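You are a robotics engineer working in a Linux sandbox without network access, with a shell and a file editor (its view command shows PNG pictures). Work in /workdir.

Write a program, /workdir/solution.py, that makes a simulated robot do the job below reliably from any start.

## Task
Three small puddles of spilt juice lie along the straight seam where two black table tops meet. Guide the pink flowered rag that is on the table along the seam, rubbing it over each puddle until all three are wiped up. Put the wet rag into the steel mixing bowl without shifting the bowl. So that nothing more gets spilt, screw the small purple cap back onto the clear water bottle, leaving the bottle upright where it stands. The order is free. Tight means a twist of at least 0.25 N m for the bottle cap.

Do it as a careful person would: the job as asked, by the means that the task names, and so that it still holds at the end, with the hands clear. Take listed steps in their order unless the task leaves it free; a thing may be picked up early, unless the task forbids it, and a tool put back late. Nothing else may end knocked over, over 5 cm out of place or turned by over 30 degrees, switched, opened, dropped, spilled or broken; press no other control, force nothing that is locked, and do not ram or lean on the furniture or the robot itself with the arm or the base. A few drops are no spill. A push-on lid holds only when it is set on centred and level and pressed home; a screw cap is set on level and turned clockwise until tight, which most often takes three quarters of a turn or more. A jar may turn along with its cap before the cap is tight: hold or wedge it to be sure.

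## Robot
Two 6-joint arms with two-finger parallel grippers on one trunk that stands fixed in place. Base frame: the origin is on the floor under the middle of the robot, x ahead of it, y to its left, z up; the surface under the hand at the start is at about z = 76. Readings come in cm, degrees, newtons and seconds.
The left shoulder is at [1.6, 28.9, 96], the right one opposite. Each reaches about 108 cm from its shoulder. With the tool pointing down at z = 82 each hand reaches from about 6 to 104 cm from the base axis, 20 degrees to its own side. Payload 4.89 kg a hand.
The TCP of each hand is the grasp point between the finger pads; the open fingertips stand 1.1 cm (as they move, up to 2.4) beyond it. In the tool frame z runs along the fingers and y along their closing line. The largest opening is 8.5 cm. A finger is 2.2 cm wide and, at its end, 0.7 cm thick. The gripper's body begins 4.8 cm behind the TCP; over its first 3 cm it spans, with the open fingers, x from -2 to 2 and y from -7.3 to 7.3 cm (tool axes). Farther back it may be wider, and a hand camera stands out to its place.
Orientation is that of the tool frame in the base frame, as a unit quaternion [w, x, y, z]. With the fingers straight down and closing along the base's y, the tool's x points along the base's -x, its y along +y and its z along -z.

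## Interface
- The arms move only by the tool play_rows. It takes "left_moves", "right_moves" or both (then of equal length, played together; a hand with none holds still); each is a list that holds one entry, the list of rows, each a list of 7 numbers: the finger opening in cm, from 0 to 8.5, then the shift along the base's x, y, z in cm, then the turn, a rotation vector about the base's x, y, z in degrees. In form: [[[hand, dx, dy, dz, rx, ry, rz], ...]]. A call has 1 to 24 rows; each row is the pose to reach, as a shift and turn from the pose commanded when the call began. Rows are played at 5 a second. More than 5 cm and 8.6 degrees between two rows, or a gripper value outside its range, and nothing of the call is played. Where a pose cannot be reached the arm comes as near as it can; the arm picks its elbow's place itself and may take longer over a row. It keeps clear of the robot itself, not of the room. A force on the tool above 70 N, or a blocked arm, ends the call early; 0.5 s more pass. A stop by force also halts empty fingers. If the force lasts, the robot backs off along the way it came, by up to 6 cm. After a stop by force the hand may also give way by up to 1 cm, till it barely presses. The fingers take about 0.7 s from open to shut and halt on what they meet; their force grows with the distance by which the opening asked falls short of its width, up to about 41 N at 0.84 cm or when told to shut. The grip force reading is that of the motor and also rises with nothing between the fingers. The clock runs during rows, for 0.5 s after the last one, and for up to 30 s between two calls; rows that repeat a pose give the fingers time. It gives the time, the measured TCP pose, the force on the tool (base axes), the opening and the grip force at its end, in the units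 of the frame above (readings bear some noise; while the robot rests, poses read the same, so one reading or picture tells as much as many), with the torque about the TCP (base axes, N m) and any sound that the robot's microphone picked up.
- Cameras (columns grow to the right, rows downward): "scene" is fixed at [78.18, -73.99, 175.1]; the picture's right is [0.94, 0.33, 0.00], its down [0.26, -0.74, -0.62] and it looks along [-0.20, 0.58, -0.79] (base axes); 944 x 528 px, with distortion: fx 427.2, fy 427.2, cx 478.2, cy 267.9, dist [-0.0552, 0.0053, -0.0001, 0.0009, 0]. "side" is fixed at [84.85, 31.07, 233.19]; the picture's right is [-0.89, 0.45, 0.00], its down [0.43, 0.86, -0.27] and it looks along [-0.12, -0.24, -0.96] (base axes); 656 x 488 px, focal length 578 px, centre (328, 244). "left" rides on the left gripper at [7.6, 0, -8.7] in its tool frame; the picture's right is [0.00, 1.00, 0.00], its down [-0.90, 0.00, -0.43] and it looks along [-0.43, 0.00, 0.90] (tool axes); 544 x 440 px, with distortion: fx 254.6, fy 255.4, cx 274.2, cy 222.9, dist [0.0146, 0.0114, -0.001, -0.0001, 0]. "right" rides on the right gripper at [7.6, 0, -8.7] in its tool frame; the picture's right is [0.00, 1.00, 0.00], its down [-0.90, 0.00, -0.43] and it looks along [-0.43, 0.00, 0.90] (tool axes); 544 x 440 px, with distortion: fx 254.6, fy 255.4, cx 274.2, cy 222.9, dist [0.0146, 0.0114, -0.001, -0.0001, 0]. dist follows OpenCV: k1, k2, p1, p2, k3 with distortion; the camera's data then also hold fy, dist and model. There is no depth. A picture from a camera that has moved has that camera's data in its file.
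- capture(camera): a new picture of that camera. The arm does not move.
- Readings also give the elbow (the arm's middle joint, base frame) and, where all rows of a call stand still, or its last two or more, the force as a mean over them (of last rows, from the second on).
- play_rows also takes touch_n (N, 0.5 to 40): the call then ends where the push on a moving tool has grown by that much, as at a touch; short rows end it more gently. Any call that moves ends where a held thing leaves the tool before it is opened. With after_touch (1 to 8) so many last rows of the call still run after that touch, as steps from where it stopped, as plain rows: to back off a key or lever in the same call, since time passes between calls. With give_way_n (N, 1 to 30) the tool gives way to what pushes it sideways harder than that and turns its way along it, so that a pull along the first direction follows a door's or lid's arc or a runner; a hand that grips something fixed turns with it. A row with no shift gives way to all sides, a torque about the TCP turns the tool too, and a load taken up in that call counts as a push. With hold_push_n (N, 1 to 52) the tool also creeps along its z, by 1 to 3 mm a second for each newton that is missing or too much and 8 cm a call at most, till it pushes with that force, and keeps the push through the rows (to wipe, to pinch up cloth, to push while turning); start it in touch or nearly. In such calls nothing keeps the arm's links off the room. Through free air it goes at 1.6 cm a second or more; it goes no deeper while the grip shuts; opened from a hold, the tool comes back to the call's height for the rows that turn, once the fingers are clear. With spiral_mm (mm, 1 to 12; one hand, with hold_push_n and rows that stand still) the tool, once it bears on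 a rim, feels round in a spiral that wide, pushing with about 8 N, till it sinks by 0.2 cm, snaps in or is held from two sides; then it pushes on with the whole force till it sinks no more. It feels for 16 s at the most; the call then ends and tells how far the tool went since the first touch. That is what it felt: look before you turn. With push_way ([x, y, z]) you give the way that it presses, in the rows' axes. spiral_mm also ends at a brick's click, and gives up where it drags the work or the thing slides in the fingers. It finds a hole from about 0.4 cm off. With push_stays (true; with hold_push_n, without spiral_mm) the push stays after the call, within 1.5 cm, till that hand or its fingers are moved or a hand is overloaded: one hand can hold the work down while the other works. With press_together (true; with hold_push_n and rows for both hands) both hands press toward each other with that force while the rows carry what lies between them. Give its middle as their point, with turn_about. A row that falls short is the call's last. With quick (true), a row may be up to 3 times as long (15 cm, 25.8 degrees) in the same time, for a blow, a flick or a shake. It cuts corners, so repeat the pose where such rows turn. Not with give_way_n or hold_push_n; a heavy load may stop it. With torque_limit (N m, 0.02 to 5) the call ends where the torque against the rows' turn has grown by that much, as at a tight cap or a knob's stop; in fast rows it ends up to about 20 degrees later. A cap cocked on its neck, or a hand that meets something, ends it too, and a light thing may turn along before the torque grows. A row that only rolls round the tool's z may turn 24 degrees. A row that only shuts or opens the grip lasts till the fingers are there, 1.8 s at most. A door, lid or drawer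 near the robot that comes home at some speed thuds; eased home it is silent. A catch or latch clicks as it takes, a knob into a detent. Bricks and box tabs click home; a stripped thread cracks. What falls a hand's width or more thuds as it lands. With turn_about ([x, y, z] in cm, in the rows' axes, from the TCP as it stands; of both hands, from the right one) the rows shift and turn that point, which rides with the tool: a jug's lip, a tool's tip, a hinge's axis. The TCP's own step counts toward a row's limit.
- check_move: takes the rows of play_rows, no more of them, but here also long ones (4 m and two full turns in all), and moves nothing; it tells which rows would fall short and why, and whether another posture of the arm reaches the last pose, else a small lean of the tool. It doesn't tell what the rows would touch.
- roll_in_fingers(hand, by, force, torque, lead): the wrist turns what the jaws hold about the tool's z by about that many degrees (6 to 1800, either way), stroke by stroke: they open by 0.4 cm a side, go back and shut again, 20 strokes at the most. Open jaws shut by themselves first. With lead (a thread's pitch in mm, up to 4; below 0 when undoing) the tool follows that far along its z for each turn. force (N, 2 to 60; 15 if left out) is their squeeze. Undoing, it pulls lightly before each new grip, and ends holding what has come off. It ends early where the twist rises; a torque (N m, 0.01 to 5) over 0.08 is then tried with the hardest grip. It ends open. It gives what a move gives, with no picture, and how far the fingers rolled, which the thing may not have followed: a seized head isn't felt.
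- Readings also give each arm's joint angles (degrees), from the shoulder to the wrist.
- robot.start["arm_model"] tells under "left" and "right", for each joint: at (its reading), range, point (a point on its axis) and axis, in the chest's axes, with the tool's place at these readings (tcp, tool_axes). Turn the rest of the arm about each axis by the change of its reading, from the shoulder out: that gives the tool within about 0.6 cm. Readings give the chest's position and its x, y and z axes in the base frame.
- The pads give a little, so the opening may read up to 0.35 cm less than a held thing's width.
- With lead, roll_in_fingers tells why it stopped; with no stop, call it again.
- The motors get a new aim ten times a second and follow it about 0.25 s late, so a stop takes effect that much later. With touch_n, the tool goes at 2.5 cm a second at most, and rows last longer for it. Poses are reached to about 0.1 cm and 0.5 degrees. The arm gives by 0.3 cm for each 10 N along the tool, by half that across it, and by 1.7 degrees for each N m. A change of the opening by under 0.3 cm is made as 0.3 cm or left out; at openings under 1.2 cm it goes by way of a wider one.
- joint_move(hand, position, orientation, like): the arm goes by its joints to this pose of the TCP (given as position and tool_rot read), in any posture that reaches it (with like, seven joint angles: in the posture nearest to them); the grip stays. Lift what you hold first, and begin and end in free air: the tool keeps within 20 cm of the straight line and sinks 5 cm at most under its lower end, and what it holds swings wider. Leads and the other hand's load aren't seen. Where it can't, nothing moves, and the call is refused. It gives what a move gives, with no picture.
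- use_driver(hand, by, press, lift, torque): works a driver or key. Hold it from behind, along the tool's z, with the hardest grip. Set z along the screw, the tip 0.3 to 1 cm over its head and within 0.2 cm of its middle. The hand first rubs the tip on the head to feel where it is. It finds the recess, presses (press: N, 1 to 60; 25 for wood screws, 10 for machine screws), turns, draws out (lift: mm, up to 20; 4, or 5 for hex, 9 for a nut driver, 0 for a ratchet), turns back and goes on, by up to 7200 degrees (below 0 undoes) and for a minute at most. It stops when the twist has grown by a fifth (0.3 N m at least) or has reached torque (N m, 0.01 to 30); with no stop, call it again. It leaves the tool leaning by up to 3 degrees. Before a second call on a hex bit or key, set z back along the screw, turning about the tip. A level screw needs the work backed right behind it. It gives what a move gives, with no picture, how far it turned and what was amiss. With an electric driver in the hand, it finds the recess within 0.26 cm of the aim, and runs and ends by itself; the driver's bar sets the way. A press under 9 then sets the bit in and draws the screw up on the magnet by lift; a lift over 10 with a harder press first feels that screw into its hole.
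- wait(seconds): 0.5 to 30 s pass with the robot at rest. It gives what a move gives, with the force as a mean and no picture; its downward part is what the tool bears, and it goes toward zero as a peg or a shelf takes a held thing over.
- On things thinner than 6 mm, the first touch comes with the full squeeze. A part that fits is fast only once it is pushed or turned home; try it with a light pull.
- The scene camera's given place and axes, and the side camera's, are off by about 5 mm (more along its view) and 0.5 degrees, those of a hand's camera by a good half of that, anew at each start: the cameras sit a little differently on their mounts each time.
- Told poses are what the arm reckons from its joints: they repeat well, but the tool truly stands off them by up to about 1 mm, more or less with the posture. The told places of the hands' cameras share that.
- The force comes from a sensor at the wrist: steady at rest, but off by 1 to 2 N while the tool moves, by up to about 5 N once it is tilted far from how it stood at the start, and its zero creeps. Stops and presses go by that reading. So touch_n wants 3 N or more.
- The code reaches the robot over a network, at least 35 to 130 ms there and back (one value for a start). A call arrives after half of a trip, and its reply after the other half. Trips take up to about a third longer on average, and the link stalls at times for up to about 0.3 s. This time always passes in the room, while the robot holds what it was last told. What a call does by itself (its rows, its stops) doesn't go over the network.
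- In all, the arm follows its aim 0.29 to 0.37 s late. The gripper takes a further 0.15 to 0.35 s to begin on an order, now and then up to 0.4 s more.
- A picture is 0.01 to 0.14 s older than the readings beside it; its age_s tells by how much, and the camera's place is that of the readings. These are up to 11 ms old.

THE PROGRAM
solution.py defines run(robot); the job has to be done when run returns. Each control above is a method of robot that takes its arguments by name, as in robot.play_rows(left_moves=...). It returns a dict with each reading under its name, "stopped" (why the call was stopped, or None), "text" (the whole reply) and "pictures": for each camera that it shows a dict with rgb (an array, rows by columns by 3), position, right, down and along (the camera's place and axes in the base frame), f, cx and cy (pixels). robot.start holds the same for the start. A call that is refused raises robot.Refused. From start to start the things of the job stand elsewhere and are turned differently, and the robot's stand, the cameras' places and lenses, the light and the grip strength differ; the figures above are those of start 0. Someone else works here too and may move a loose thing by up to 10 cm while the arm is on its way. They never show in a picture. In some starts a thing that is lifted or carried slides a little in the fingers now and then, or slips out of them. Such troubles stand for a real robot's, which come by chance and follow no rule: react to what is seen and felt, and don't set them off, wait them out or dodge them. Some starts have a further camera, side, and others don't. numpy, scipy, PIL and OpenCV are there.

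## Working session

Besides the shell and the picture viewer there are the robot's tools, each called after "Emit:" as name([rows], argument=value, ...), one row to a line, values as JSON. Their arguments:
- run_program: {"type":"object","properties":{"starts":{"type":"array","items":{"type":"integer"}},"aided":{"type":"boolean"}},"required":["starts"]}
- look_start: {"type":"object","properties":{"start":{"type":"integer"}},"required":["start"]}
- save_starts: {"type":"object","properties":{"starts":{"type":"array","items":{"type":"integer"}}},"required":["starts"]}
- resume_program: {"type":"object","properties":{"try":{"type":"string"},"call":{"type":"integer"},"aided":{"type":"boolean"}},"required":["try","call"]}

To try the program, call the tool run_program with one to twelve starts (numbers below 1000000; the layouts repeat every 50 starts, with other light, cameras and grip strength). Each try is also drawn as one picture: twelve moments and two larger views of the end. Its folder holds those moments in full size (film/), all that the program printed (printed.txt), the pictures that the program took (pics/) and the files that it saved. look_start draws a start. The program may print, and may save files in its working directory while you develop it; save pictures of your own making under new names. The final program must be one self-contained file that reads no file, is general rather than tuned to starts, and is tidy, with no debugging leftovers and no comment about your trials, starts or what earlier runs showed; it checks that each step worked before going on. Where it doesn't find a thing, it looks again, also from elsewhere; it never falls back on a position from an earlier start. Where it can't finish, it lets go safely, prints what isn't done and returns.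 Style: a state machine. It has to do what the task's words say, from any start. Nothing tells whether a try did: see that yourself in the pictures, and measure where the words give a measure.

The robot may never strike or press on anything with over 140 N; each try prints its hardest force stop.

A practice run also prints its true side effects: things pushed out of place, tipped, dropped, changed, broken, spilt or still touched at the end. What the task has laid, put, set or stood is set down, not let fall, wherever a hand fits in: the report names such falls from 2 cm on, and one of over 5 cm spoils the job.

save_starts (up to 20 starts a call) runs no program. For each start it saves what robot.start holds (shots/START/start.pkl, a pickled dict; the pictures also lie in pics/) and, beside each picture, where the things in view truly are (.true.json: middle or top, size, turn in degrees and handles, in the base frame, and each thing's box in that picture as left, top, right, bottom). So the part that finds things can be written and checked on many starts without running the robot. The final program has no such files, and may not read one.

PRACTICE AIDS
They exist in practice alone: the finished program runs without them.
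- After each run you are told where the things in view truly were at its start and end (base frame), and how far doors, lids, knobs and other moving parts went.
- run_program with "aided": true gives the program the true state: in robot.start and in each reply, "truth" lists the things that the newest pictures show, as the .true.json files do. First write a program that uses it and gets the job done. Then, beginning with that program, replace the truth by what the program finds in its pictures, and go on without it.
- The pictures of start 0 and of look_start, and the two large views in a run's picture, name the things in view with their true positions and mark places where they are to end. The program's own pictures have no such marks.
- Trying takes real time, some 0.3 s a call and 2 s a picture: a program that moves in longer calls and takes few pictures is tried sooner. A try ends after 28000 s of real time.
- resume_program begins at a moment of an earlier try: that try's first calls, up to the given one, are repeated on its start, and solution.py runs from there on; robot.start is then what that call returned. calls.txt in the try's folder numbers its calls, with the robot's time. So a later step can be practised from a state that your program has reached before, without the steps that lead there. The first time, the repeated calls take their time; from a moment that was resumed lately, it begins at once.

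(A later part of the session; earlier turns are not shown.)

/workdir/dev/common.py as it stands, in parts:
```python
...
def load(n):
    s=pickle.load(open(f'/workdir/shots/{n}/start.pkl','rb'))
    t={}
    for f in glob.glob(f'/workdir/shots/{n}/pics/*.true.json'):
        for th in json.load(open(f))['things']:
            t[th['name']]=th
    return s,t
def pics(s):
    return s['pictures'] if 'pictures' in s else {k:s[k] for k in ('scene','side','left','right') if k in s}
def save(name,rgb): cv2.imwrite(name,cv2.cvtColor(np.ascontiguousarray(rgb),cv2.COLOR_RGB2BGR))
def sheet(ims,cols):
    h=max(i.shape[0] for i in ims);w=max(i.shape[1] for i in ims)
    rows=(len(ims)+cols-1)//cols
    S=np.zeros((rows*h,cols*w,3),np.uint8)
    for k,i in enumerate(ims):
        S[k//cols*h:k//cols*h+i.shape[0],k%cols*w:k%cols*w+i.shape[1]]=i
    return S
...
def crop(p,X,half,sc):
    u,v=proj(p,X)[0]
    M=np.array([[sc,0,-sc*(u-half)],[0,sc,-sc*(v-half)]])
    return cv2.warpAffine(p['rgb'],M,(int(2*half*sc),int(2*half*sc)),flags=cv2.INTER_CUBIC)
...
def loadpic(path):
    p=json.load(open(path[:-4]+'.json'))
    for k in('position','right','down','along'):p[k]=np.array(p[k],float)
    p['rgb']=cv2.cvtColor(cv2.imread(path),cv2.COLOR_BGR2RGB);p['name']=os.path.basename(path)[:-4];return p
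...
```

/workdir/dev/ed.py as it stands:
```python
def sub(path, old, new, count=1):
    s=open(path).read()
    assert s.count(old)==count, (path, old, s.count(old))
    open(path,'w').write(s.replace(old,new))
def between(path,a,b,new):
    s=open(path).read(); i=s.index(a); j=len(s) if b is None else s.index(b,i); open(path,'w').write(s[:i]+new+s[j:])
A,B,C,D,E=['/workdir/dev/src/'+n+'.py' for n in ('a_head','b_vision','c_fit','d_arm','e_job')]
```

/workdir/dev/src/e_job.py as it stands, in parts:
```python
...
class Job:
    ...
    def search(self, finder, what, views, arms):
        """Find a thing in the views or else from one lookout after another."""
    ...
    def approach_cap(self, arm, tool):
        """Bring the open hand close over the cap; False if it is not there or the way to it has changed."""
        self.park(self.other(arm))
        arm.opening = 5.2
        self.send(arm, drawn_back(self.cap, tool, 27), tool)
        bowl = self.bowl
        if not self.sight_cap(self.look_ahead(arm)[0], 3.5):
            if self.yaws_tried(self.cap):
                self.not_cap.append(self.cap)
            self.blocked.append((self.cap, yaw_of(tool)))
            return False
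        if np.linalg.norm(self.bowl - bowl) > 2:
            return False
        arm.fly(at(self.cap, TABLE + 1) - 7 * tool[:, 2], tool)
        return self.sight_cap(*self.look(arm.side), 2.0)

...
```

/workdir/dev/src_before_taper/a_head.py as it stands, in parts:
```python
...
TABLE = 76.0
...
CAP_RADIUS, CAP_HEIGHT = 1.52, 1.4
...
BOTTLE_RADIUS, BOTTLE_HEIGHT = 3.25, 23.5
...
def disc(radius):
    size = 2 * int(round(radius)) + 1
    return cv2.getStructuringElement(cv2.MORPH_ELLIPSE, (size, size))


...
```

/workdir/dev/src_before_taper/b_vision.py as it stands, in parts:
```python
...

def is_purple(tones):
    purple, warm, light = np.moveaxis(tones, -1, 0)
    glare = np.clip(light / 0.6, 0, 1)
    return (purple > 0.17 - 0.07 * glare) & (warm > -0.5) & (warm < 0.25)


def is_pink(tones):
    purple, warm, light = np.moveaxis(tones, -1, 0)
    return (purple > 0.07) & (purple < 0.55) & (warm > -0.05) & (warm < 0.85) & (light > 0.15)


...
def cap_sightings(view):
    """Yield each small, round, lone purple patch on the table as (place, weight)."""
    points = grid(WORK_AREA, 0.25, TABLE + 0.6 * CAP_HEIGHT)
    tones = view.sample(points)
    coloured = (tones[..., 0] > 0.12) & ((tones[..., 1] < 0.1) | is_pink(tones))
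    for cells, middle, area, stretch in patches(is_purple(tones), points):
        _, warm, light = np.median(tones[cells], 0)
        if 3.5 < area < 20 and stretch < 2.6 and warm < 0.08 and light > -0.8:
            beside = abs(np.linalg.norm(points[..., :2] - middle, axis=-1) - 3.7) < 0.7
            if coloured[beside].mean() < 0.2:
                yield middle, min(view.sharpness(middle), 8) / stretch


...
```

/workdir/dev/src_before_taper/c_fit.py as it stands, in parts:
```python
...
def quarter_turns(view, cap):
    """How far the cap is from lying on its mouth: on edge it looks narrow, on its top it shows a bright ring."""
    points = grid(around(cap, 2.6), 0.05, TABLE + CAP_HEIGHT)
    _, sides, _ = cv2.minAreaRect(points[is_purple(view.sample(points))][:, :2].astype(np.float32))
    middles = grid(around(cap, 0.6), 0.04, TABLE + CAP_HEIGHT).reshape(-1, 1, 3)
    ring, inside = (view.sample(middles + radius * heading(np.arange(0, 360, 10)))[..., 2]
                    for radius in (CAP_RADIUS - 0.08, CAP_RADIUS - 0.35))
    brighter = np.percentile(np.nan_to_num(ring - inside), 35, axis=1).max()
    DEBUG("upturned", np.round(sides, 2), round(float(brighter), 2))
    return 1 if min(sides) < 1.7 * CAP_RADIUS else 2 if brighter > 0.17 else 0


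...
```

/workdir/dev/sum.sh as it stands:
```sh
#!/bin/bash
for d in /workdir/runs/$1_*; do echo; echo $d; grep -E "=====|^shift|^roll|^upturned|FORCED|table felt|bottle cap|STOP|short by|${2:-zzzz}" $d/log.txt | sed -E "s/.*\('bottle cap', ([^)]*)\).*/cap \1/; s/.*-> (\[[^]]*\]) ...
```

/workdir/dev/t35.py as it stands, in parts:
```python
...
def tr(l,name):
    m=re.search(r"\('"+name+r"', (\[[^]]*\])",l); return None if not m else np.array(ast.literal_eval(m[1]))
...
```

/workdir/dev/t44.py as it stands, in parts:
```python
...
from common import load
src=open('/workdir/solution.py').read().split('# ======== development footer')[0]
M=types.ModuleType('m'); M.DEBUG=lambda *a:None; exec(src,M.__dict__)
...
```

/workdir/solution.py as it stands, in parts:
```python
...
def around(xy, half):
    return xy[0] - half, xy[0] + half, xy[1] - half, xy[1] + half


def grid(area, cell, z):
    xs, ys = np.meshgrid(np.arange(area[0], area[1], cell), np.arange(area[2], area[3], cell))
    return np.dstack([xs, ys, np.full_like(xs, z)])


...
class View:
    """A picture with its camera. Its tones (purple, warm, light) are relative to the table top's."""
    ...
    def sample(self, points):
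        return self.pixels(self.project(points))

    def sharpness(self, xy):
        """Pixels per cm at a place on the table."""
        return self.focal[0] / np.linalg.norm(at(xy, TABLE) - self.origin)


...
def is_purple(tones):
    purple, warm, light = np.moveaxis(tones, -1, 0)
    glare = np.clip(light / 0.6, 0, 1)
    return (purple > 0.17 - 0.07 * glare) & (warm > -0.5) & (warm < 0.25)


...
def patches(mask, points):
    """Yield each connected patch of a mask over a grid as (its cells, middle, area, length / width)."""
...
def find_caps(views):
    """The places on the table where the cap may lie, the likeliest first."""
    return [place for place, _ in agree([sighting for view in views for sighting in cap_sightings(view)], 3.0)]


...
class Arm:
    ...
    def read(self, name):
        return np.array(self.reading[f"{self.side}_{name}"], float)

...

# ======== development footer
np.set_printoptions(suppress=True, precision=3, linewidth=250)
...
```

```bash
cd /workdir/dev; ./sum.sh 043 | sed -E 's/upturned [^|]*\|//g' | cut -c1-230 | awk 'BEGIN{RS="\n/workdir"} {print "/w" $0}' | head -120
```

```text
/w
/w/runs/043_start15

 survey|
 find_bottle|
 find_cap|
 shift_cap|cap [62.0, 22.0, 76.7], 90.0, 0|cap [62.0, 22.0, 76.7], 90.0, 0|shift right [61.827 21.914] -45.00000000000001 [87. -1.] 0|table felt 0.07000000000000739|
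 take_cap|cap [87.0, -1.0, 76.7], 179.0, 0|cap [87.0, -1.0, 76.7], 179.0, 0|table felt 0.060000000000002274|cap [87.1, -0.8, 76.7], 179.0, 0|FORCED DROP from [87.14 -0.9  96.72]|
 find_bottle|cap [86.3, -0.3, 76.7], -74.0, 180|
 find_cap|
 take_cap|cap [86.3, -0.3, 76.7], -74.0, 180|cap [86.3, -0.3, 76.7], -74.0, 180|
 shift_cap|cap [86.3, -0.3, 76.7], -74.0, 180|shift right [86.253 -0.302] 119.99999999999999 [ 85. -11.] 2|table felt 0.0799999999999983|
 roll_cap|roll right [ 85. -11.] -90 2|cap [85.0, -11.0, 76.7], -74.0, 180|table felt 0.0631010567624628|
 roll_cap|roll right [ 85. -11.] -90 1|cap [85.3, -10.9, 77.6], -1.0, 90|table felt 0.05310105676245769|
 find_cap|cap [85.1, -10.5, 76.7], 43.0, 0|
 shift_cap|cap [85.1, -10.5, 76.7], 43.0, 0|cap [85.1, -10.5, 76.7], 43.0, 0|shift right [ 85.123 -10.626] 29.999999999999996 [85. -5.] 0|table felt 0.10999999999999943|
 take_cap|cap [85.1, -5.0, 76.7], 58.0, 0|cap [85.1, -5.0, 76.7], 58.0, 0|table felt 0.04000000000000625|cap [85.3, -4.8, 76.7], 58.0, 0|FORCED DROP from [85.29 -4.83 93.95]|
 find_bottle|cap [83.3, -2.9, 76.7], 39.0, 180|
 find_cap|
 shift_cap|cap [83.3, -2.9, 76.7], 39.0, 180|cap [83.3, -2.9, 76.7], 39.0, 180|shift right [83.324 -2.881] 135.0 [ 85. -11.] 2|table felt 0.10000000000000853|
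 roll_cap|roll right [ 85. -11.] -90 2|table felt 0.0631010567624628|
 roll_cap|roll right [ 85. -11.] -90 1|cap [85.0, -10.9, 77.5], 0.0, 90|table felt 0.04310105676246678|
 find_cap|cap [83.9, -10.5, 76.7], -37.0, 0|
 shift_cap|cap [83.9, -10.5, 76.7], -37.0, 0|cap [83.9, -10.5, 76.7], -37.0, 0|shift right [ 84.02  -10.598] 105.00000000000001 [85. -5.] 0|table felt 0.10000000000000853|
 take_cap|cap [85.0, -4.9, 76.7], -22.0, 0|cap [85.0, -4.9, 76.7], -22.0, 0|table felt 0.030000000000001137|cap [85.2, -4.7, 76.7], -21.0, 0|
 would aim|cap [85.7, -4.9, 102.8], -21.0, 16|cap [85.2, -4.7, 76.7], -21.0, 0|
/w/runs/043_start20

 survey|
 find_bottle|
 find_cap|
 shift_cap|cap [52.0, 17.0, 76.7], 90.0, 0|cap [52.0, 17.0, 76.7], 90.0, 0|shift right [51.793 16.622] -0.0 [45.  5.] 0|table felt -0.0799999999999983|
 take_cap|cap [45.3, 5.0, 76.7], 90.0, 0|cap [45.3, 5.0, 76.7], 90.0, 0|table felt -0.009999999999990905|cap [44.8, 5.0, 76.7], 89.0, 0|FORCED DROP from [44.77  5.01 98.15]|
 find_bottle|cap [48.7, 1.6, 76.7], 52.0, 180|
 find_cap|
 shift_cap|cap [48.7, 1.6, 76.7], 52.0, 180|
 find_cap|cap [48.7, 1.6, 76.7], 52.0, 180|
 shift_cap|cap [48.7, 1.6, 76.7], 52.0, 180|
 find_cap|cap [48.7, 1.6, 76.7], 52.0, 180|
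 shift_cap|
 find_cap|cap [48.7, 1.6, 76.7], 52.0, 180|
 shift_cap|
 find_cap|cap [48.7, 1.6, 76.7], 52.0, 180|
 shift_cap|
 find_cap|cap [48.7, 1.6, 76.7], 52.0, 180|
 shift_cap|
 find_cap|cap [48.7, 1.6, 76.7], 52.0, 180|
 shift_cap|
 find_cap|cap [48.7, 1.6, 76.7], 52.0, 180|
 shift_cap|
 find_cap|cap [48.7, 1.6, 76.7], 52.0, 180|
 shift_cap|
 find_cap|
 shift_cap|
 find_cap|cap [48.7, 1.6, 76.7], 52.0, 180|
 shift_cap|
 find_cap|cap [48.7, 1.6, 76.7], 52.0, 180|
 shift_cap|
 find_cap|cap [48.7, 1.6, 76.7], 52.0, 180|
/w/runs/043_start22

 survey|
 find_bottle|
 find_cap|
 shift_cap|cap [57.0, 27.0, 76.7], 90.0, 0|cap [57.0, 27.0, 76.7], 90.0, 0|shift right [57.426 26.762] -0.0 [49. 19.] 0|table felt 0.0|
 take_cap|cap [48.6, 19.0, 76.7], 90.0, 0|cap [48.6, 19.0, 76.7], 90.0, 0|table felt 0.010000000000005116|cap [48.6, 19.3, 76.7], 90.0, 0|FORCED DROP from [48.58 19.35 94.96]|
 find_bottle|cap [48.6, 19.3, 76.7], 90.0, 0|
 find_cap|
 take_cap|cap [48.6, 19.3, 76.7], 90.0, 0|cap [48.6, 19.3, 76.7], 90.0, 0|table felt 0.010000000000005116|cap [48.7, 19.5, 76.7], 90.0, 0|FORCED DROP from [48.66 19.6  88.65]|
 find_bottle|
 find_cap|
 shift_cap|
 find_cap|
 shift_cap|
 find_cap|
 shift_cap|
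 find_cap|
 shift_cap|
 find_cap|
/w/runs/043_start28

 survey|
 find_bottle|
 find_cap|
 shift_cap|cap [62.0, 22.0, 76.7], 90.0, 0|cap [62.0, 22.0, 76.7], 90.0, 0|shift right [61.98 22.27] -45.00000000000001 [83. -1.] 0|table felt 0.0|
 take_cap|cap [83.1, -0.9, 76.7], 179.0, 0|cap [83.1, -0.9, 76.7], 179.0, 0|table felt 0.010000000000005116|cap [83.2, -0.9, 76.7], 180.0, 0|FORCED DROP from [83.16 -0.9  89.85]|
 find_bottle|cap [83.2, -0.9, 76.7], -178.0, 0|
 find_cap|
 take_cap|cap [83.2, -0.9, 76.7], -178.0, 0|cap [83.2, -0.9, 76.7], -178.0, 0|table felt 0.030000000000001137|cap [83.4, -0.9, 76.7], -178.0, 1|FORCED DROP from [83.31 -0.89 98.4 ]|
 find_bottle|cap [83.4, -0.6, 76.7], -173.0, 0|
 find_cap|
 take_cap|cap [83.4, -0.6, 76.7], -173.0, 0|cap [83.4, -0.6, 76.7], -173.0, 0|table felt 0.030000000000001137|cap [83.6, -0.5, 76.7], -173.0, 0|
 would aim|cap [83.8, -0.6, 102.7], -173.0, 7|cap [83.7, -0.5, 76.7], -173.0, 0|
/w/runs/043_start49

 survey|
 find_bottle|cap [57.0, 27.0, 76.7], 90.0, 0|
 find_cap|
 shift_cap|cap [57.0, 27.0, 76.7], 90.0, 0|cap [57.0, 27.0, 76.7], 90.0, 0|shift right [57.092 27.308] -75.0 [77.  7.] 0|table felt 0.060000000000002274|
 take_cap|cap [77.1, 7.1, 76.7], -165.0, 0|cap [77.1, 7.1, 76.7], -165.0, 0|table felt 0.010000000000005116|cap [77.1, 7.3, 76.7], -166.0, 0|FORCED DROP from [77.08  7.22 96.13]|
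 find_bottle|cap [93.7, -2.1, 76.7], -68.0, 180|
 find_cap|
 shift_cap|cap [93.7, -2.1, 76.7], -68.0, 180|cap [93.7, -2.1, 76.7], -68.0, 180|shift right [93.58  -2.082] -0.0 [83. -3.] 2|table felt 0.07740796973064334|
 roll_cap|roll right [83. -3.] -60 2|table felt 0.04310105676246678|
 roll_cap|roll right [83. -3.] -60 1|cap [82.0, -3.3, 77.6], -151.0, 90|table felt 0.05310105676245769|
 find_cap|cap [82.9, -2.5, 76.7], 171.0, 0|
 take_cap|cap [82.9, -2.5, 76.7], 171.0, 0|cap [82.9, -2.5, 76.7], 171.0, 0|table felt 0.04000000000000625|cap [82.9, -2.3, 76.7], 171.0, 0|FORCED DROP from [82.84 -2.37 88.64]|
 find_bottle|cap [86.4, -5.1, 76.7], -63.0, 180|
 find_cap|
 shift_cap|cap [86.4, -5.1, 76.7], -63.0, 180|cap [86.4, -5.1, 76.7], -63.0, 180|shift right [86.312 -4.916] -0.0 [83. -5.] 2|table felt 0.04000000000000625|
 roll_cap|roll right [83. -5.] -60 2|cap [83.0, -5.0, 76.7], -63.0, 180|table felt 0.05310105676245769|
 roll_cap|roll right [83. -5.] -60 1|cap [82.3, -5.2, 77.6], -149.0, 90|table felt 0.05310105676245769|
 find_cap|cap [81.3, -4.0, 76.7], 158.0, 0|
 take_cap|cap [81.3, -4.0, 76.7], 158.0, 0|cap [81.3, -4.0, 76.7], 158.0, 0|table felt 0.04000000000000625|cap [81.2, -3.7, 76.7], 157.0, 0|
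 would aim|cap [81.4, -3.8, 102.7], 157.0, 7|cap [81.2, -3.7, 76.7], 157.0, 0|
/w/runs/043_start6

 survey|
 find_bottle|
 find_cap|
```

View /workdir/runs/043_start20/film.png

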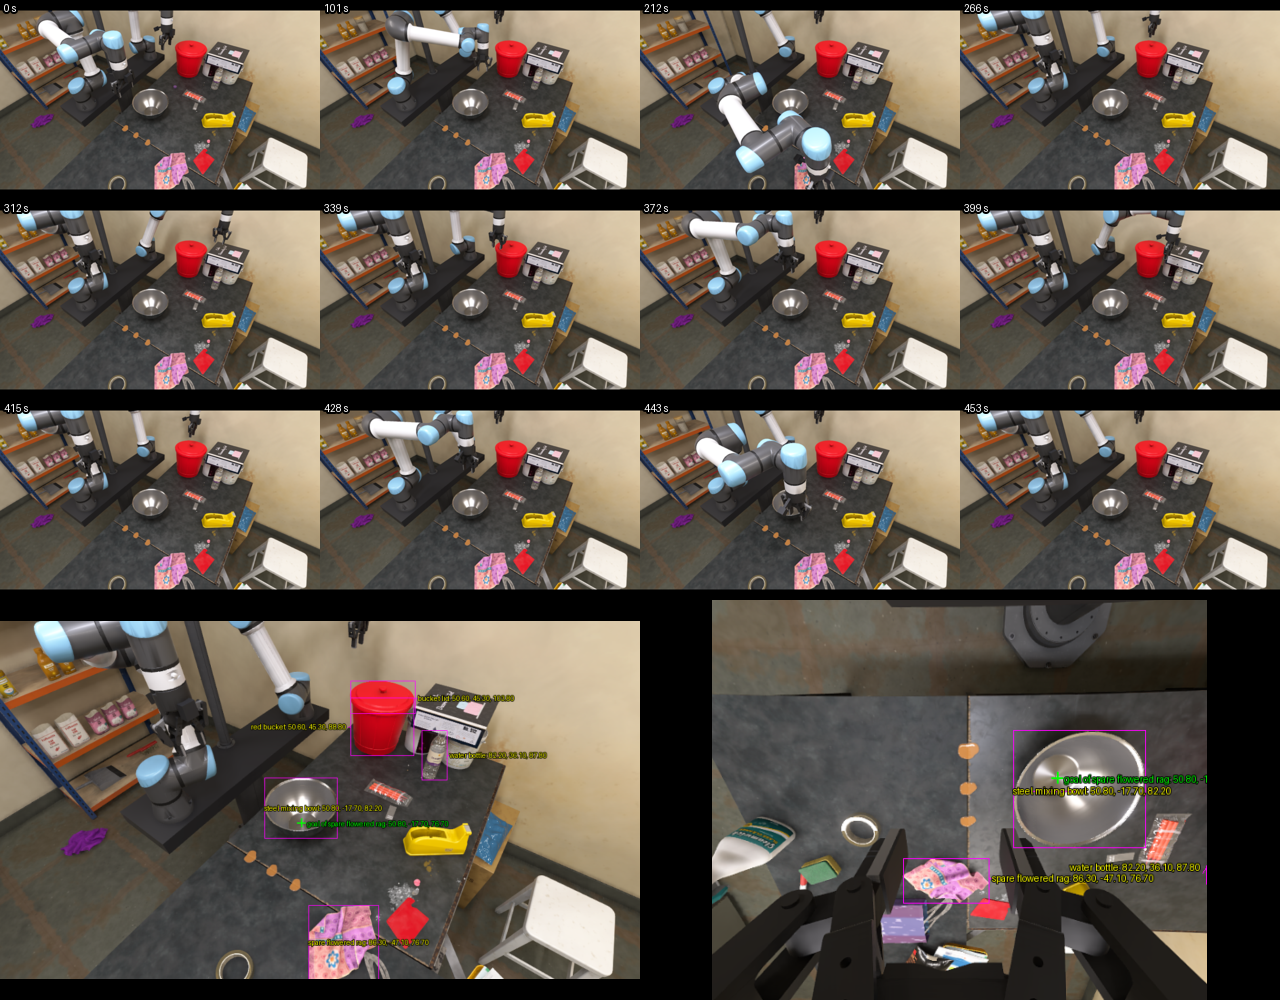

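```bash
cd /workdir/dev; F='s/\(.spare[^)]*\) ?//; s/\(.steel[^)]*\) ?//; s/\(.water[^)]*\) ?//; s/ T \[[^]]*\]//; s/STOP.{0,300}/STOP/'; awk '/FORCED DROP/{c++} c==1' ../runs/043_start20/log.txt | sed -E "$F" | grep -v routes | cut -c1-170 | sed -n '10,42p'; echo; for s in 6 15; do tail -9 ../runs/043_start$s/log.txt | sed -E "$F" | cut -c1-170; echo; done; ls ../runs/043_start20/pics/*.png | sed -n '18,36p' | xargs -n1 basename | tr '\n' ' '
```

```text
bottle [82. 37.] [82.5 36. ]
wears cap 0.05000000000000001
===== find_cap
[57] capture left 
[58] capture right 
[59] capture scene 
[60] capture side 
===== shift_cap
[61] 89.0 l 12x[5.2, -43.95, 19.02, 12.01, 0.25, -0.13, -89.68]  -> [38.02, 42.0, 124.01] yaw 0.3 lean [0.3, -0.2] F [-0.7, 0.6, 0.2] w 5.2 g 0.0 
[62] 92.2 r 12x[5.2, 10.7, 45.41, -21.02, -7.85, -7.85, -89.75]  -> [48.61, 3.46, 102.97] yaw -90.0 lean [-0.1, -10.3] F [-0.1, -0.1, -0.2] w 5.2 g 0.1 
[63] capture right ('bottle cap', [48.7, 1.6, 76.7], 52.0, 180)
[64] capture scene ('bottle cap', [48.7, 1.6, 76.7], 52.0, 180)
cap seen [48.675  1.387] []
===== find_cap
[65] capture left ('bottle cap', [48.7, 1.6, 76.7], 52.0, 180)
[66] capture right ('bottle cap', [48.7, 1.6, 76.7], 52.0, 180)
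[67] capture scene ('bottle cap', [48.7, 1.6, 76.7], 52.0, 180)
[68] capture side ('bottle cap', [48.7, 1.6, 76.7], 52.0, 180)
===== shift_cap
[69] 94.8 r 4x[5.2, -0.95, -0.3, 0.03, 0.32, 0.0, 30.01]  -> [47.76, 3.12, 102.98] yaw -60.0 lean [4.9, -8.6] F [0.4, -0.1, 0.1] w 5.2 g 0.1 
[70] capture right ('bottle cap', [48.7, 1.6, 76.7], 52.0, 180)
[71] capture scene ('bottle cap', [48.7, 1.6, 76.7], 52.0, 180)
cap seen [48.701  1.352] []
===== find_cap
[72] capture left ('bottle cap', [48.7, 1.6, 76.7], 52.0, 180)
[73] capture right ('bottle cap', [48.7, 1.6, 76.7], 52.0, 180)
[74] capture scene ('bottle cap', [48.7, 1.6, 76.7], 52.0, 180)
[75] capture side ('bottle cap', [48.7, 1.6, 76.7], 52.0, 180)
===== shift_cap
===== find_cap
[76] capture left ('bottle cap', [48.7, 1.6, 76.7], 52.0, 180)
[77] capture right ('bottle cap', [48.7, 1.6, 76.7], 52.0, 180)
[78] capture scene ('bottle cap', [48.7, 1.6, 76.7], 52.0, 180)

[109] capture left ('bottle cap', [48.6, -12.7, 102.7], 142.0, 0)
routes [3.0]
[110] 154.5 l 1x[0.0, 0.01, -0.09, -1.5, 0.0, 0.0, 0.0]  -> [48.69, -12.84, 102.95] yaw 89.6 lean [-0.2, 0.0] F [-0.1, 0.2, 0.1] w 3.05 g 40.3 
[111] 156.9 l 8x[0.0, -0.06, 0.06, -22.51, 0.0, 0.0, 0.0]  -> [48.55, -12.73, 80.42] yaw 89.6 lean [-0.2, 0.0] F [-0.2, -0.5, -0.2] w 3.05 g 39.8 
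[112] 159.5 l 14x[0.0, 0.08, -0.05, -3.48, 0.0, 0.0, 0.0] {'touch_n': 3} -> [48.63, -12.84, 78.45] yaw 89.6 lean [-0.2, 0.0] F [-0.2, -0.3, 0.6] w 3.05 g 40.1 STOP
[113] 161.5 l 4x[5.2, 0.0, 0.0, 0.0, 0.0, 0.0, 0.0]  -> [48.63, -12.84, 78.45] yaw 89.6 lean [-0.2, 0.0] F [-0.1, 0.0, 0.1] w 5.23 g 0.0 
[114] 162.6 l 2x[5.2, 0.0, 0.0, 6.0, 0.0, 0.0, 0.0]  -> [48.6, -12.79, 84.42] yaw 89.6 lean [-0.2, 0.0] F [-0.3, -0.2, -0.3] w 5.23 g 0.1 
[115] 164.2 l 4x[5.2, 0.0, 0.0, 15.0, 0.0, 0.0, 0.0]  -> [48.63, -12.83, 99.48] yaw 89.6 lean [-0.2, 0.0] F [-0.2, 0.2, -0.1] w 5.23 g 0.0 
[116] capture left ('bottle cap', [48.6, -12.8, 76.7], 142.0, 0)

[270] capture left ('bottle cap', [85.7, -4.9, 102.8], -21.0, 16)
routes [3.0]
[271] 422.6 l 1x[0.0, -0.03, -0.04, -1.58, -0.04, 0.29, -0.04]  -> [85.1, -4.78, 103.01] yaw 134.4 lean [13.2, -8.3] F [0.1, 0.1, 0.7] w 3.05 g 43.5 
[272] 424.9 l 8x[0.0, 0.06, 0.02, -22.44, 7.76, 12.75, -0.06]  -> [85.18, -4.74, 80.53] yaw 134.8 lean [0.6, -0.6] F [-0.7, 0.4, 0.6] w 3.05 g 43.5 
[273] 427.6 l 14x[0.0, -0.02, -0.02, -3.46, 0.0, 0.0, 0.0] {'touch_n': 3} -> [85.18, -4.78, 78.6] yaw 134.8 lean [0.6, -0.6] F [-0.3, 0.5, 0.7] w 3.05 g 44.1 STOP
[274] 429.5 l 4x[5.2, 0.0, 0.0, 0.0, 0.0, 0.0, 0.0]  -> [85.18, -4.78, 78.6] yaw 134.8 lean [0.6, -0.6] F [-0.3, 0.6, 0.5] w 5.25 g 0.0 
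[275] 430.6 l 2x[5.2, 0.0, 0.0, 6.0, -0.51, -0.86, 0.0]  -> [85.21, -4.8, 84.57] yaw 134.8 lean [1.5, -1.0] F [0.0, 0.2, 0.2] w 5.25 g 0.0 
[276] 432.2 l 4x[5.2, 0.0, 0.0, 15.0, -5.09, -8.61, 0.0]  -> [85.18, -4.74, 99.53] yaw 134.5 lean [9.8, -5.9] F [0.1, 0.2, 0.3] w 5.25 g 0.0 
[277] capture left ('bottle cap', [85.2, -4.7, 76.7], -21.0, 0)

042_left.png 054_left.png 064_left.png 065_scene.png 066_side.png 068_left.png 069_left.png 070_right.png 071_scene.png 072_side.png 076_right.png 077_scene.png 078_left.png 079_right.png 080_scene.png 081_side.png 083_right.png 084_scene.png 085_left.png 
```

```bash
cd /workdir/dev; cat > t45.py <<'E'
import sys,types,numpy as np
from common import *
src=open('/workdir/solution.py').read().split('# ======== development footer')[0]
M=types.ModuleType('m'); M.DEBUG=lambda *a:None; exec(src,M.__dict__)
ims=[]
for n in ('076_right','079_right','083_right','078_left','077_scene','081_side'):
    p=loadpic(f'/workdir/runs/043_start20/pics/{n}.png'); v=M.View(p); c=np.array([48.7,1.6])
    pts=M.grid(M.around(c,5),0.25,76+0.84); t=v.sample(pts); m=M.is_purple(t)
    print(n,[(mid.round(1),round(a,1),round(s,2),np.median(t[cells],0).round(2)) for cells,mid,a,s in M.patches(m,pts)],'centre tone',np.median(t[16:24,16:24].reshape(-1,3),0).round(2),[x.round(1) for x in M.find_caps([v])])
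    h=int(v.sharpness(c)*5); ims.append(np.hstack([cv2.resize(crop(p,[*c,77],h,4),(300,300)),cv2.resize((m*255).astype(np.uint8),(300,300),interpolation=0)[...,None].repeat(3,2)]))
save('o45.png',sheet(ims,2))
E
python3 t45.py
```

```text
076_right [] centre tone [ 0.11 -0.11  0.01] []
079_right [] centre tone [ 0.12 -0.11  0.08] []
083_right [] centre tone [ 0.1  -0.12  0.25] []
078_left [(array([48.7,  0.8]), np.float64(2.7), np.float64(1.88), array([ 0.28, -0.07, -0.9 ], dtype=float32))] centre tone [ 0.15 -0.09 -0.39] []
077_scene [] centre tone [ 0.02 -0.    0.44] [array([80.8, 44.7])]
081_side [(array([48.7,  1.3]), np.float64(7.7), np.float64(1.17), array([ 0.24, -0.05, -0.07], dtype=float32))] centre tone [ 0.24 -0.06 -0.05] [array([48.7,  1.4])]
```

View /workdir/dev/o45.png

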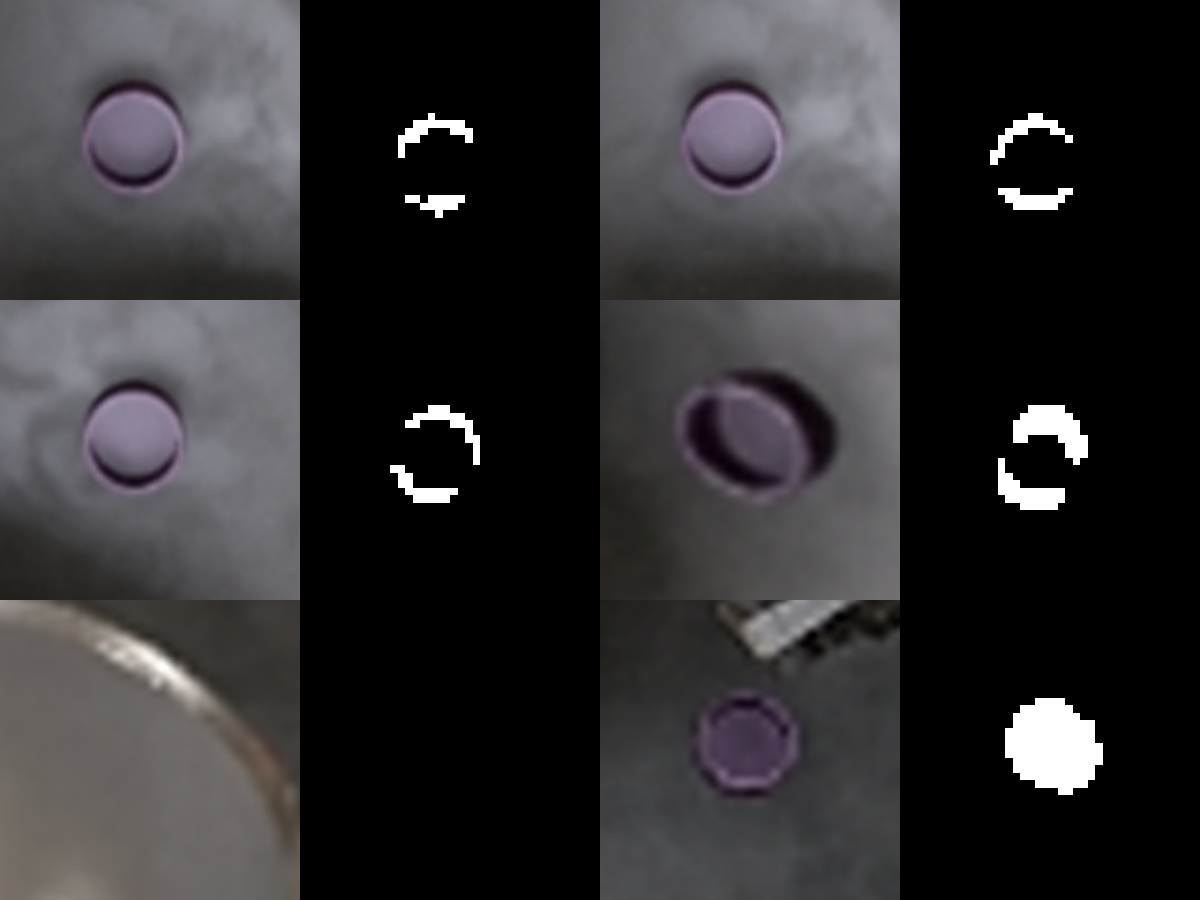

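```bash
cd /workdir/dev; cat t35.py | head -30; ls ../runs/040_start50/pics | head -12; ls ../runs/0*/pics/*.png | wc -l; nproc; ls ../shots | wc -l
```

```text
from common import *
import sys,re,warnings,ast
warnings.simplefilter('ignore')
exec(''.join(open(f'/workdir/dev/src/{n}.py').read() for n in('a_head','b_vision','c_fit','d_arm')))
def DEBUG(*a): pass
def caps(run,cam):
    L=[l for l in open(f'/workdir/runs/{run}/log.txt').read().split('\n') if f'capture {cam}' in l]
    ps=runpics(run,cam)[1:]
    assert len(L)==len(ps),(run,len(L),len(ps))
    return zip(ps,L)
def tr(l,name):
    m=re.search(r"\('"+name+r"', (\[[^]]*\])",l); return None if not m else np.array(ast.literal_eval(m[1]))
if __name__=='__main__':
  res={0:[],1:[]}
  for run in sorted(glob.glob('/workdir/runs/03[1234]_*')+glob.glob('/workdir/runs/023_*')):
    run=os.path.basename(run); seen=set()
    for cam in('left','right'):
      for p,l in caps(run,cam):
        b,r=tr(l,'steel mixing'),tr(l,'spare flower')
        if b is None or np.linalg.norm(p['position'][:2]-b[:2])>16 or p['position'][2]<105: continue
        if r is not None and r[2]>83: continue
        inb=int(r is not None and np.linalg.norm(r[:2]-b[:2])<10)
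        key=tuple(p['position'].round(-0)//3)
        if key in seen: continue
        seen.add(key)
        v=View(p); pts=grid(around(b,6),0.3,TABLE+2); t=v.sample(pts); ins=np.linalg.norm(pts[...,:2]-b[:2],axis=-1)<5.5
        res[inb].append((run,p['name'],[round(float(((t[...,0]>0.07)&(t[...,0]+0.35*t[...,1]>th)&ins).sum()*.09)) for th in(0.15,0.2,0.25,0.3,0.35)]))
  for k in res:
    print(k,len(res[k]))
    for r in sorted(res[k],key=lambda r:r[2][1]*(1 if k else -1))[:14]: print('  ',r)
000_left.json
000_left.png
000_right.json
000_right.png
000_scene.json
000_scene.png
000_side.json
000_side.png
003_left.json
003_left.png
004_right.json
004_right.png
5844
2
50
```

```bash
cd /workdir/dev; cat > t46.py <<'E'
from t35 import *
import pickle
D=[]
for run in sorted(glob.glob('/workdir/runs/0[234]*')):
    run=os.path.basename(run)
    try: L=open(f'/workdir/runs/{run}/log.txt').read().split('\n')
    except: continue
    files=[f for f in sorted(glob.glob(f'/workdir/runs/{run}/pics/*.png'),key=lambda f:int(os.path.basename(f).split('_')[0])) if not os.path.basename(f).startswith('000')]
    C=[l for l in L if re.match(r'\[\d+\] capture',l)]
    if len(C)!=len(files): print('skip',run,len(C),len(files)); continue
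    seen=set()
    for f,l in zip(files,C):
        m=re.search(r"\('bottle cap', (\[[^]]*\]), ([^,]*), ([^)]*)\)",l)
        if not m: continue
        c=np.array(ast.literal_eval(m[1]))
        if c[2]>78: continue
        j=json.load(open(f[:-4]+'.json')); key=(tuple(np.round(np.array(j['position'])/2)),tuple(c.round()))
        if key in seen: continue
        seen.add(key); p=loadpic(f); v=View(p); t=v.sample(grid(around(c,6),0.25,TABLE+0.84))
        if np.isnan(t[14:34,14:34]).any(): continue
        D.append(dict(run=run,name=p['name'],c=c,tilt=float(m[3]),sharp=v.sharpness(c),t=t.astype(np.float16),cz=p['position'][2]))
pickle.dump(D,open('capset.pkl','wb')); print(len(D))
E
time python3 t46.py
```

```text
skip 020_start18 0 10
skip 021_start18 0 13
skip 022_start12 0 6
skip 024_start20 4 12
skip 024_start21 4 12
skip 024_start22 4 12
skip 024_start23 4 12
skip 024_start24 4 12
skip 024_start25 4 12
skip 024_start27 4 12
skip 024_start28 4 12
skip 024_start29 4 12
skip 024_start30 4 12
skip 024_start32 4 12
skip 024_start33 4 12
skip 025_start20 8 21
skip 026_start20 8 14
skip 026_start21 8 16
skip 026_start22 12 27
skip 026_start23 8 22
skip 026_start24 8 15
skip 026_start25 8 32
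skip 026_start27 8 14
skip 026_start28 8 19
1072
real	0m18.063s
user	0m16.120s
sys	0m1.485s
```

```bash
cd /workdir/dev; cat > t47.py <<'E'
from t35 import *
import pickle
D=pickle.load(open('capset.pkl','rb'))
pts=grid(around((0,0),6),0.25,0)
def sight(t,mask):
    coloured=(t[...,0]>0.12)&((t[...,1]<0.1)|is_pink(t))
    for cells,mid,area,st in patches(mask(t),pts):
        _,warm,light=np.median(t[cells],0)
        if 3.5<area<20 and st<2.6 and warm<0.08 and light>-0.8 and np.linalg.norm(mid)<2.5:
            if coloured[abs(np.linalg.norm(pts[...,:2]-mid,axis=-1)-3.7)<0.7].mean()<0.2: return mid,area
def hyst(lo):
    def f(t):
        s=is_purple(t); w=s|((t[...,0]>lo)&(t[...,1]>-0.5)&(t[...,1]<0.1)&(t[...,2]>-0.5))
        lab=cv2.connectedComponents(w.astype(np.uint8))[1]
        return np.isin(lab,lab[s])
    return f
def near(lo,r):
    def f(t):
        s=is_purple(t); w=(t[...,0]>lo)&(t[...,1]>-0.5)&(t[...,1]<0.1)&(t[...,2]>-0.5)
        w=cv2.morphologyEx(w.astype(np.uint8),cv2.MORPH_OPEN,disc(r))>0
        lab=cv2.connectedComponents((s|w).astype(np.uint8))[1]
        return np.isin(lab,lab[s])
    return f
if __name__=='__main__':
  for grp,sel in (('hand close',lambda d:d['name'][4:].lstrip('_') in('left','right') and d['sharp']>12),('hand mid',lambda d:d['name'][4:].lstrip('_') in('left','right') and 5.5<d['sharp']<=12),('far',lambda d:d['sharp']<=5.5)):
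    S=[d for d in D if sel(d)]
    top=np.array([np.median(d['t'][21:27,21:27].reshape(-1,3).astype(np.float32),0) for d in S])
    print(grp,len(S),'top purple pct',np.percentile(top[:,0],[0,1,5,25,50]).round(2))
    for name,m in (('now',is_purple),('h.10',hyst(.10)),('h.08',hyst(.08)),('h.07',hyst(.07)),('n.08',near(.08,2)),('n.07',near(.07,2)),('n.06',near(.06,2))):
        R=[sight(d['t'].astype(np.float32),m) for d in S]; ok=[r for r in R if r]
        e=np.array([np.linalg.norm(r[0]) for r in ok]); a=np.array([r[1] for r in ok])
        print('  ',name,'miss',len(S)-len(ok),'err',np.percentile(e,[50,90,99]).round(2),'area',np.percentile(a,[1,50,99]).round(1))
        if name in('now','n.07') and grp!='far': print('      ',[(d['run'][:3]+'/'+d['run'][9:],d['name'],d['tilt']) for d,r in zip(S,R) if not r][:24])
E
python3 t47.py
```

```text
hand close 317 top purple pct [0.13 0.17 0.21 0.27 0.3 ]Traceback (most recent call last):
  File "/workdir/dev/t47.py", line 30, in <module>
    R=[sight(d['t'].astype(np.float32),m) for d in S]; ok=[r for r in R if r]
       ~~~~~^^^^^^^^^^^^^^^^^^^^^^^^^^^^^
  File "/workdir/dev/t47.py", line 7, in sight
    for cells,mid,area,st in patches(mask(t),pts):
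                             ~~~~~~~^^^^^^^^^^^^^
  File "<string>", line 141, in patches
IndexError: boolean index did not match indexed array along axis 0; size of axis is 48 but size of corresponding boolean axis is 49
```

```bash
cd /workdir/dev; sed -i "s/^pts=grid/for d in D: d['t']=d['t'][:48,:48]\npts=grid/" t47.py; python3 t47.py
```

```text
hand close 317 top purple pct [0.13 0.17 0.21 0.27 0.3 ]
   now miss 1 err [0.32 0.53 0.93] area [ 6.2  9.3 12.8]
       [('040/61', '055_left', 0.0)]
   h.10 miss 0 err [0.31 0.54 0.96] area [ 6.8  9.7 13.2]
   h.08 miss 0 err [0.31 0.54 0.97] area [ 6.9  9.9 13.4]
   h.07 miss 0 err [0.32 0.55 0.97] area [ 7.1  9.9 13.5]
   n.08 miss 0 err [0.31 0.54 0.96] area [ 6.8  9.7 12.9]
   n.07 miss 0 err [0.31 0.54 0.97] area [ 6.9  9.7 12.9]
       []
   n.06 miss 0 err [0.33 0.55 0.98] area [ 6.9  9.8 13. ]
hand mid 336 top purple pct [-0.02  0.02  0.18  0.25  0.3 ]
   now miss 8 err [0.32 0.54 0.85] area [4.9 8.3 9.4]
       [('031/15', '111_right', 180.0), ('033/39', '125_right', 0.0), ('034/39', '096_right', 0.0), ('034/40', '090_right', 0.0), ('036/45', '080_left', 124.0), ('039/40', '073_right', 0.0), ('043/20', '076_right', 180.0), ('043/20', '083_right', 180.0)]
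   h.10 miss 5 err [0.32 0.54 0.85] area [ 5.6  9.1 10.2]
   h.08 miss 5 err [0.32 0.55 0.87] area [ 5.7  9.4 10.6]
   h.07 miss 5 err [0.33 0.56 0.92] area [ 6.   9.6 10.8]
   n.08 miss 5 err [0.32 0.55 0.87] area [ 5.5  9.2 10.5]
   n.07 miss 5 err [0.32 0.56 0.89] area [ 5.6  9.5 10.7]
       [('033/39', '125_right', 0.0), ('034/39', '096_right', 0.0), ('034/40', '090_right', 0.0), ('036/45', '080_left', 124.0), ('039/40', '073_right', 0.0)]
   n.06 miss 5 err [0.33 0.58 0.9 ] area [ 5.9  9.7 11. ]
far 401 top purple pct [-0.14 -0.06  0.01  0.18  0.3 ]
   now miss 68 err [0.77 1.8  2.17] area [ 4.5 10.8 16.6]
   h.10 miss 64 err [0.74 1.81 2.2 ] area [ 4.5 12.6 19.6]
   h.08 miss 79 err [0.76 1.87 2.4 ] area [ 5.2 12.7 19.3]
   h.07 miss 90 err [0.75 1.81 2.2 ] area [ 5.5 13.  19.3]
   n.08 miss 79 err [0.78 1.87 2.44] area [ 5.  12.5 19.5]
   n.07 miss 89 err [0.76 1.81 2.18] area [ 5.4 12.8 19.2]
   n.06 miss 98 err [0.77 1.87 2.22] area [ 5.4 13.  19.7]
```

```bash
cd /workdir/dev; grep -n "is_purple" src/*.py; python3 - <<'E'
from ed import *
between(B,"def is_purple(tones):","def is_pink(tones):",'''def is_purple(tones):
    """Which cells of a grid are clearly purple or, as glare washes a flat face out, paler but joined to such."""
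    purple, warm, light = np.moveaxis(tones, -1, 0)
    clear = (purple > 0.17 - 0.07 * np.clip(light / 0.6, 0, 1)) & (warm > -0.5) & (warm < 0.25)
    pale = (purple > 0.085) & (warm > -0.5) & (warm < 0.1) & (light > -0.5)
    _, labels = cv2.connectedComponents((clear | pale).astype(np.uint8))
    return np.isin(labels, labels[clear])


''')
sub(B,"if 3.5 < area < 20 and stretch < 2.6","if 3.5 < area < 25 and stretch < 2.6")
E
sed -n '/^def is_purple/,/^def is_vivid/p' src/b_vision.py; cat > t48.py <<'E'
import types,pickle,sys
from t35 import *
def mod(d):
    M=types.ModuleType('m'); M.log=[]; M.DEBUG=lambda *a:M.log.append(a); exec(''.join(open(f'/workdir/dev/{d}/{n}.py').read() for n in('a_head','b_vision','c_fit','d_arm')),M.__dict__); return M
O,N=mod('src_before_taper'),mod('src')
D=pickle.load(open('capset.pkl','rb'))
R={}
for d in D:
    if d['sharp']<5.5 or d['name'].split('_')[1] not in('left','right'): continue
    p=loadpic(f"/workdir/runs/{d['run']}/pics/{d['name']}.png")
    if np.linalg.norm(p['position'][:2]-d['c'][:2])>22: continue
    true=0 if d['tilt']<20 else 2 if d['tilt']>160 else 1
    for k,M in (('old',O),('new',N)):
        v=M.View(p); near=[c for c in M.find_caps([v]) if np.linalg.norm(c-d['c'][:2])<2.5]
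        q=M.quarter_turns(v,near[0]) if near else -1
        R.setdefault((k,'close' if d['sharp']>12 else 'mid',true),[]).append((q,min(M.log[-1][1]) if near else np.nan,d['run'],d['name']))
for k in sorted(R):
    q=np.array([r[0] for r in R[k]]); s=np.array([r[1] for r in R[k]])
    print(k,len(q),{int(x):int((q==x).sum()) for x in set(q)},np.nanpercentile(s,[0,5,50,95,100]).round(2),[r[2:] for r in R[k] if r[0]!=k[2]][:4] if k[0]=='new' else '')
# false positives at starts
for k,M in (('old',O),('new',N)):
    top=fp=0
    for n in range(50):
        s,t=load(n); b=np.array(t['water bottle']['centre'][:2])-[30.2,19.1]
        c=M.find_caps([M.View(p) for p in pics(s).values()]); ok=[np.linalg.norm(x-b)<3 for x in c]
        top+=bool(ok and ok[0]); fp+=len(ok)-sum(ok)
    print(k,'top right',top,'false',fp)
E
time python3 t48.py
```

```text
src/b_vision.py:49:def is_purple(tones):
src/b_vision.py:207:    for cells, middle, area, stretch in patches(is_purple(tones), points):
src/c_fit.py:84:    _, sides, _ = cv2.minAreaRect(points[is_purple(view.sample(points))][:, :2].astype(np.float32))
src/c_fit.py:95:    purple = is_purple(view.sample(grid(around(bottle, 3), 0.1, TABLE + BOTTLE_HEIGHT + 0.5)))
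def is_purple(tones):
    """Which cells of a grid are clearly purple or, as glare washes a flat face out, paler but joined to such."""
    purple, warm, light = np.moveaxis(tones, -1, 0)
    clear = (purple > 0.17 - 0.07 * np.clip(light / 0.6, 0, 1)) & (warm > -0.5) & (warm < 0.25)
    pale = (purple > 0.085) & (warm > -0.5) & (warm < 0.1) & (light > -0.5)
    _, labels = cv2.connectedComponents((clear | pale).astype(np.uint8))
    return np.isin(labels, labels[clear])


def is_pink(tones):
    purple, warm, light = np.moveaxis(tones, -1, 0)
    return (purple > 0.07) & (purple < 0.55) & (warm > -0.05) & (warm < 0.85) & (light > 0.15)


def is_vivid(tones):
('new', 'close', 0) 244 {0: 244} [2.93 3.   3.2  3.88 4.59] []
('new', 'close', 1) 48 {0: 36, 1: 12} [1.56 1.76 2.99 3.35 3.4 ] [('028_start20', '266_left'), ('029_start20', '069_right'), ('029_start22', '070_right'), ('029_start22', '093_left')]
('new', 'close', 2) 25 {2: 25} [2.9  3.1  3.2  3.4  3.46] []
('new', 'mid', 0) 219 {0: 219} [3.15 3.24 3.35 3.46 4.05] []
('new', 'mid', 1) 73 {0: 2, 1: 71} [1.77 1.9  2.14 2.34 2.85] [('043_start15', '126_right'), ('043_start49', '134_right')]
('new', 'mid', 2) 39 {0: 23, 1: 1, 2: 15} [2.1  3.1  3.29 3.45 3.5 ] [('028_start20', '077_right'), ('028_start20', '081_right'), ('029_start20', '246_left'), ('029_start20', '251_left')]
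('old', 'close', 0) 244 {0: 243, -1: 1} [2.83 2.9  3.05 3.58 4.2 ] 
('old', 'close', 1) 48 {0: 35, 1: 13} [1.48 1.68 2.88 3.23 3.24] 
('old', 'close', 2) 25 {2: 25} [2.79 2.96 3.1  3.24 3.42] 
('old', 'mid', 0) 219 {0: 219} [2.93 3.01 3.15 3.25 3.78] 
('old', 'mid', 1) 73 {0: 1, 1: 72} [1.56 1.71 1.95 2.23 2.6 ] 
('old', 'mid', 2) 39 {0: 20, 1: 1, 2: 15, -1: 3} [1.87 2.6  3.05 3.25 3.25] 
old top right 50 false 52
new top right 50 false 57
real	1m6.323s
user	1m0.020s
sys	0m10.470s
```

```bash
cd /workdir/dev; python3 - <<'E'
from ed import *
sub(C,"min(sides) < 1.7 * CAP_RADIUS","min(sides) < 1.8 * CAP_RADIUS")
E
cat > t49.py <<'E'
from t35 import *
A={0:[],1:[]}
for run in sorted(glob.glob('/workdir/runs/03[2-9]*')+glob.glob('/workdir/runs/04*')):
    run=os.path.basename(run); L=open(f'/workdir/runs/{run}/log.txt').read().split('\n')
    files=[f for f in sorted(glob.glob(f'/workdir/runs/{run}/pics/*.png'),key=lambda f:int(os.path.basename(f).split('_')[0])) if not os.path.basename(f).startswith('000')]
    k=-1;b=None
    for l in L:
        if re.match(r'\[\d+\] capture',l):
            k+=1; t=tr(l,'water bottle'); b=b if t is None else t
        if l.startswith('wears cap') and b is not None:
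            v=View(loadpic(files[k])); a=is_purple(v.sample(grid(around(b,3),0.1,TABLE+BOTTLE_HEIGHT+0.5))).sum()*.01
            A[int(float(l.split()[-1])>3.5)].append((round(a,1),round(float(l.split()[-1]),1),run))
print(len(A[0]),sorted(A[0])[-6:]); print(len(A[1]),sorted(A[1])[:6])
E
python3 t49.py; grep -n -B3 -A8 "cap seen.*\[\]" ../runs/040_start61/log.txt | cut -c1-120 | head -30
```

```text
60 [(np.float64(0.1), 0.2, '037_start49'), (np.float64(0.2), 0.0, '043_start15'), (np.float64(0.2), 0.1, '036_start46'), (np.float64(0.2), 0.1, '042_start0'), (np.float64(0.2), 0.1, '043_start6'), (np.float64(0.4), 0.3, '036_start45')]
37 [(np.float64(7.1), 6.5, '036_start44'), (np.float64(8.7), 8.0, '036_start48'), (np.float64(9.2), 8.9, '041_start52'), (np.float64(9.2), 9.0, '032_start35'), (np.float64(9.2), 9.0, '037_start45'), (np.float64(9.3), 8.5, '037_start44')]
```

```bash
cd /workdir/dev; ./sum.sh 043 | sed -E 's/upturned [^|]*\|//g' | cut -c1-260 | sed -n '/043_start6/,$p'; ls ../runs/043_start6; cat ../runs/043_start6/printed.txt | tail -5
```

```text
/workdir/runs/043_start6

 survey|
 find_bottle|
 find_cap|
 shift_cap|cap [62.0, 22.0, 76.7], 90.0, 0|cap [62.0, 22.0, 76.7], 90.0, 0|shift right [61.883 21.495] -45.00000000000001 [ 49. -13.] 0|table felt -0.009999999999990905|
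 take_cap|cap [48.8, -13.0, 76.7], 133.0, 0|cap [48.8, -13.0, 76.7], 133.0, 0|table felt 0.030000000000001137|cap [48.7, -12.9, 76.7], 132.0, 0|FORCED DROP from [ 48.72 -12.86  94.8 ]|
 find_bottle|cap [48.7, -12.9, 76.7], 136.0, 0|
 find_cap|
 take_cap|cap [48.7, -12.9, 76.7], 136.0, 0|cap [48.7, -12.9, 76.7], 136.0, 0|table felt 0.010000000000005116|cap [48.7, -12.9, 76.7], 136.0, 0|FORCED DROP from [ 48.67 -12.83  97.66]|
 find_bottle|cap [48.7, -12.8, 76.7], 142.0, 0|
 find_cap|
 take_cap|cap [48.7, -12.8, 76.7], 142.0, 0|cap [48.7, -12.8, 76.7], 142.0, 0|table felt -0.009999999999990905|cap [48.6, -12.8, 76.7], 142.0, 0|
 would aim|cap [48.6, -12.7, 102.7], 142.0, 0|cap [48.6, -12.8, 76.7], 142.0, 0|
calls.txt
film
film.png
log.txt
pics
printed.txt
solution.py
Something slipped out of the fingers at AIM_CAP; looking for it.
Something slipped out of the fingers at AIM_CAP; looking for it.
Not done: the cap is not screwed tight onto the bottle; the puddles are not wiped up; the rag is not in the bowl.
```

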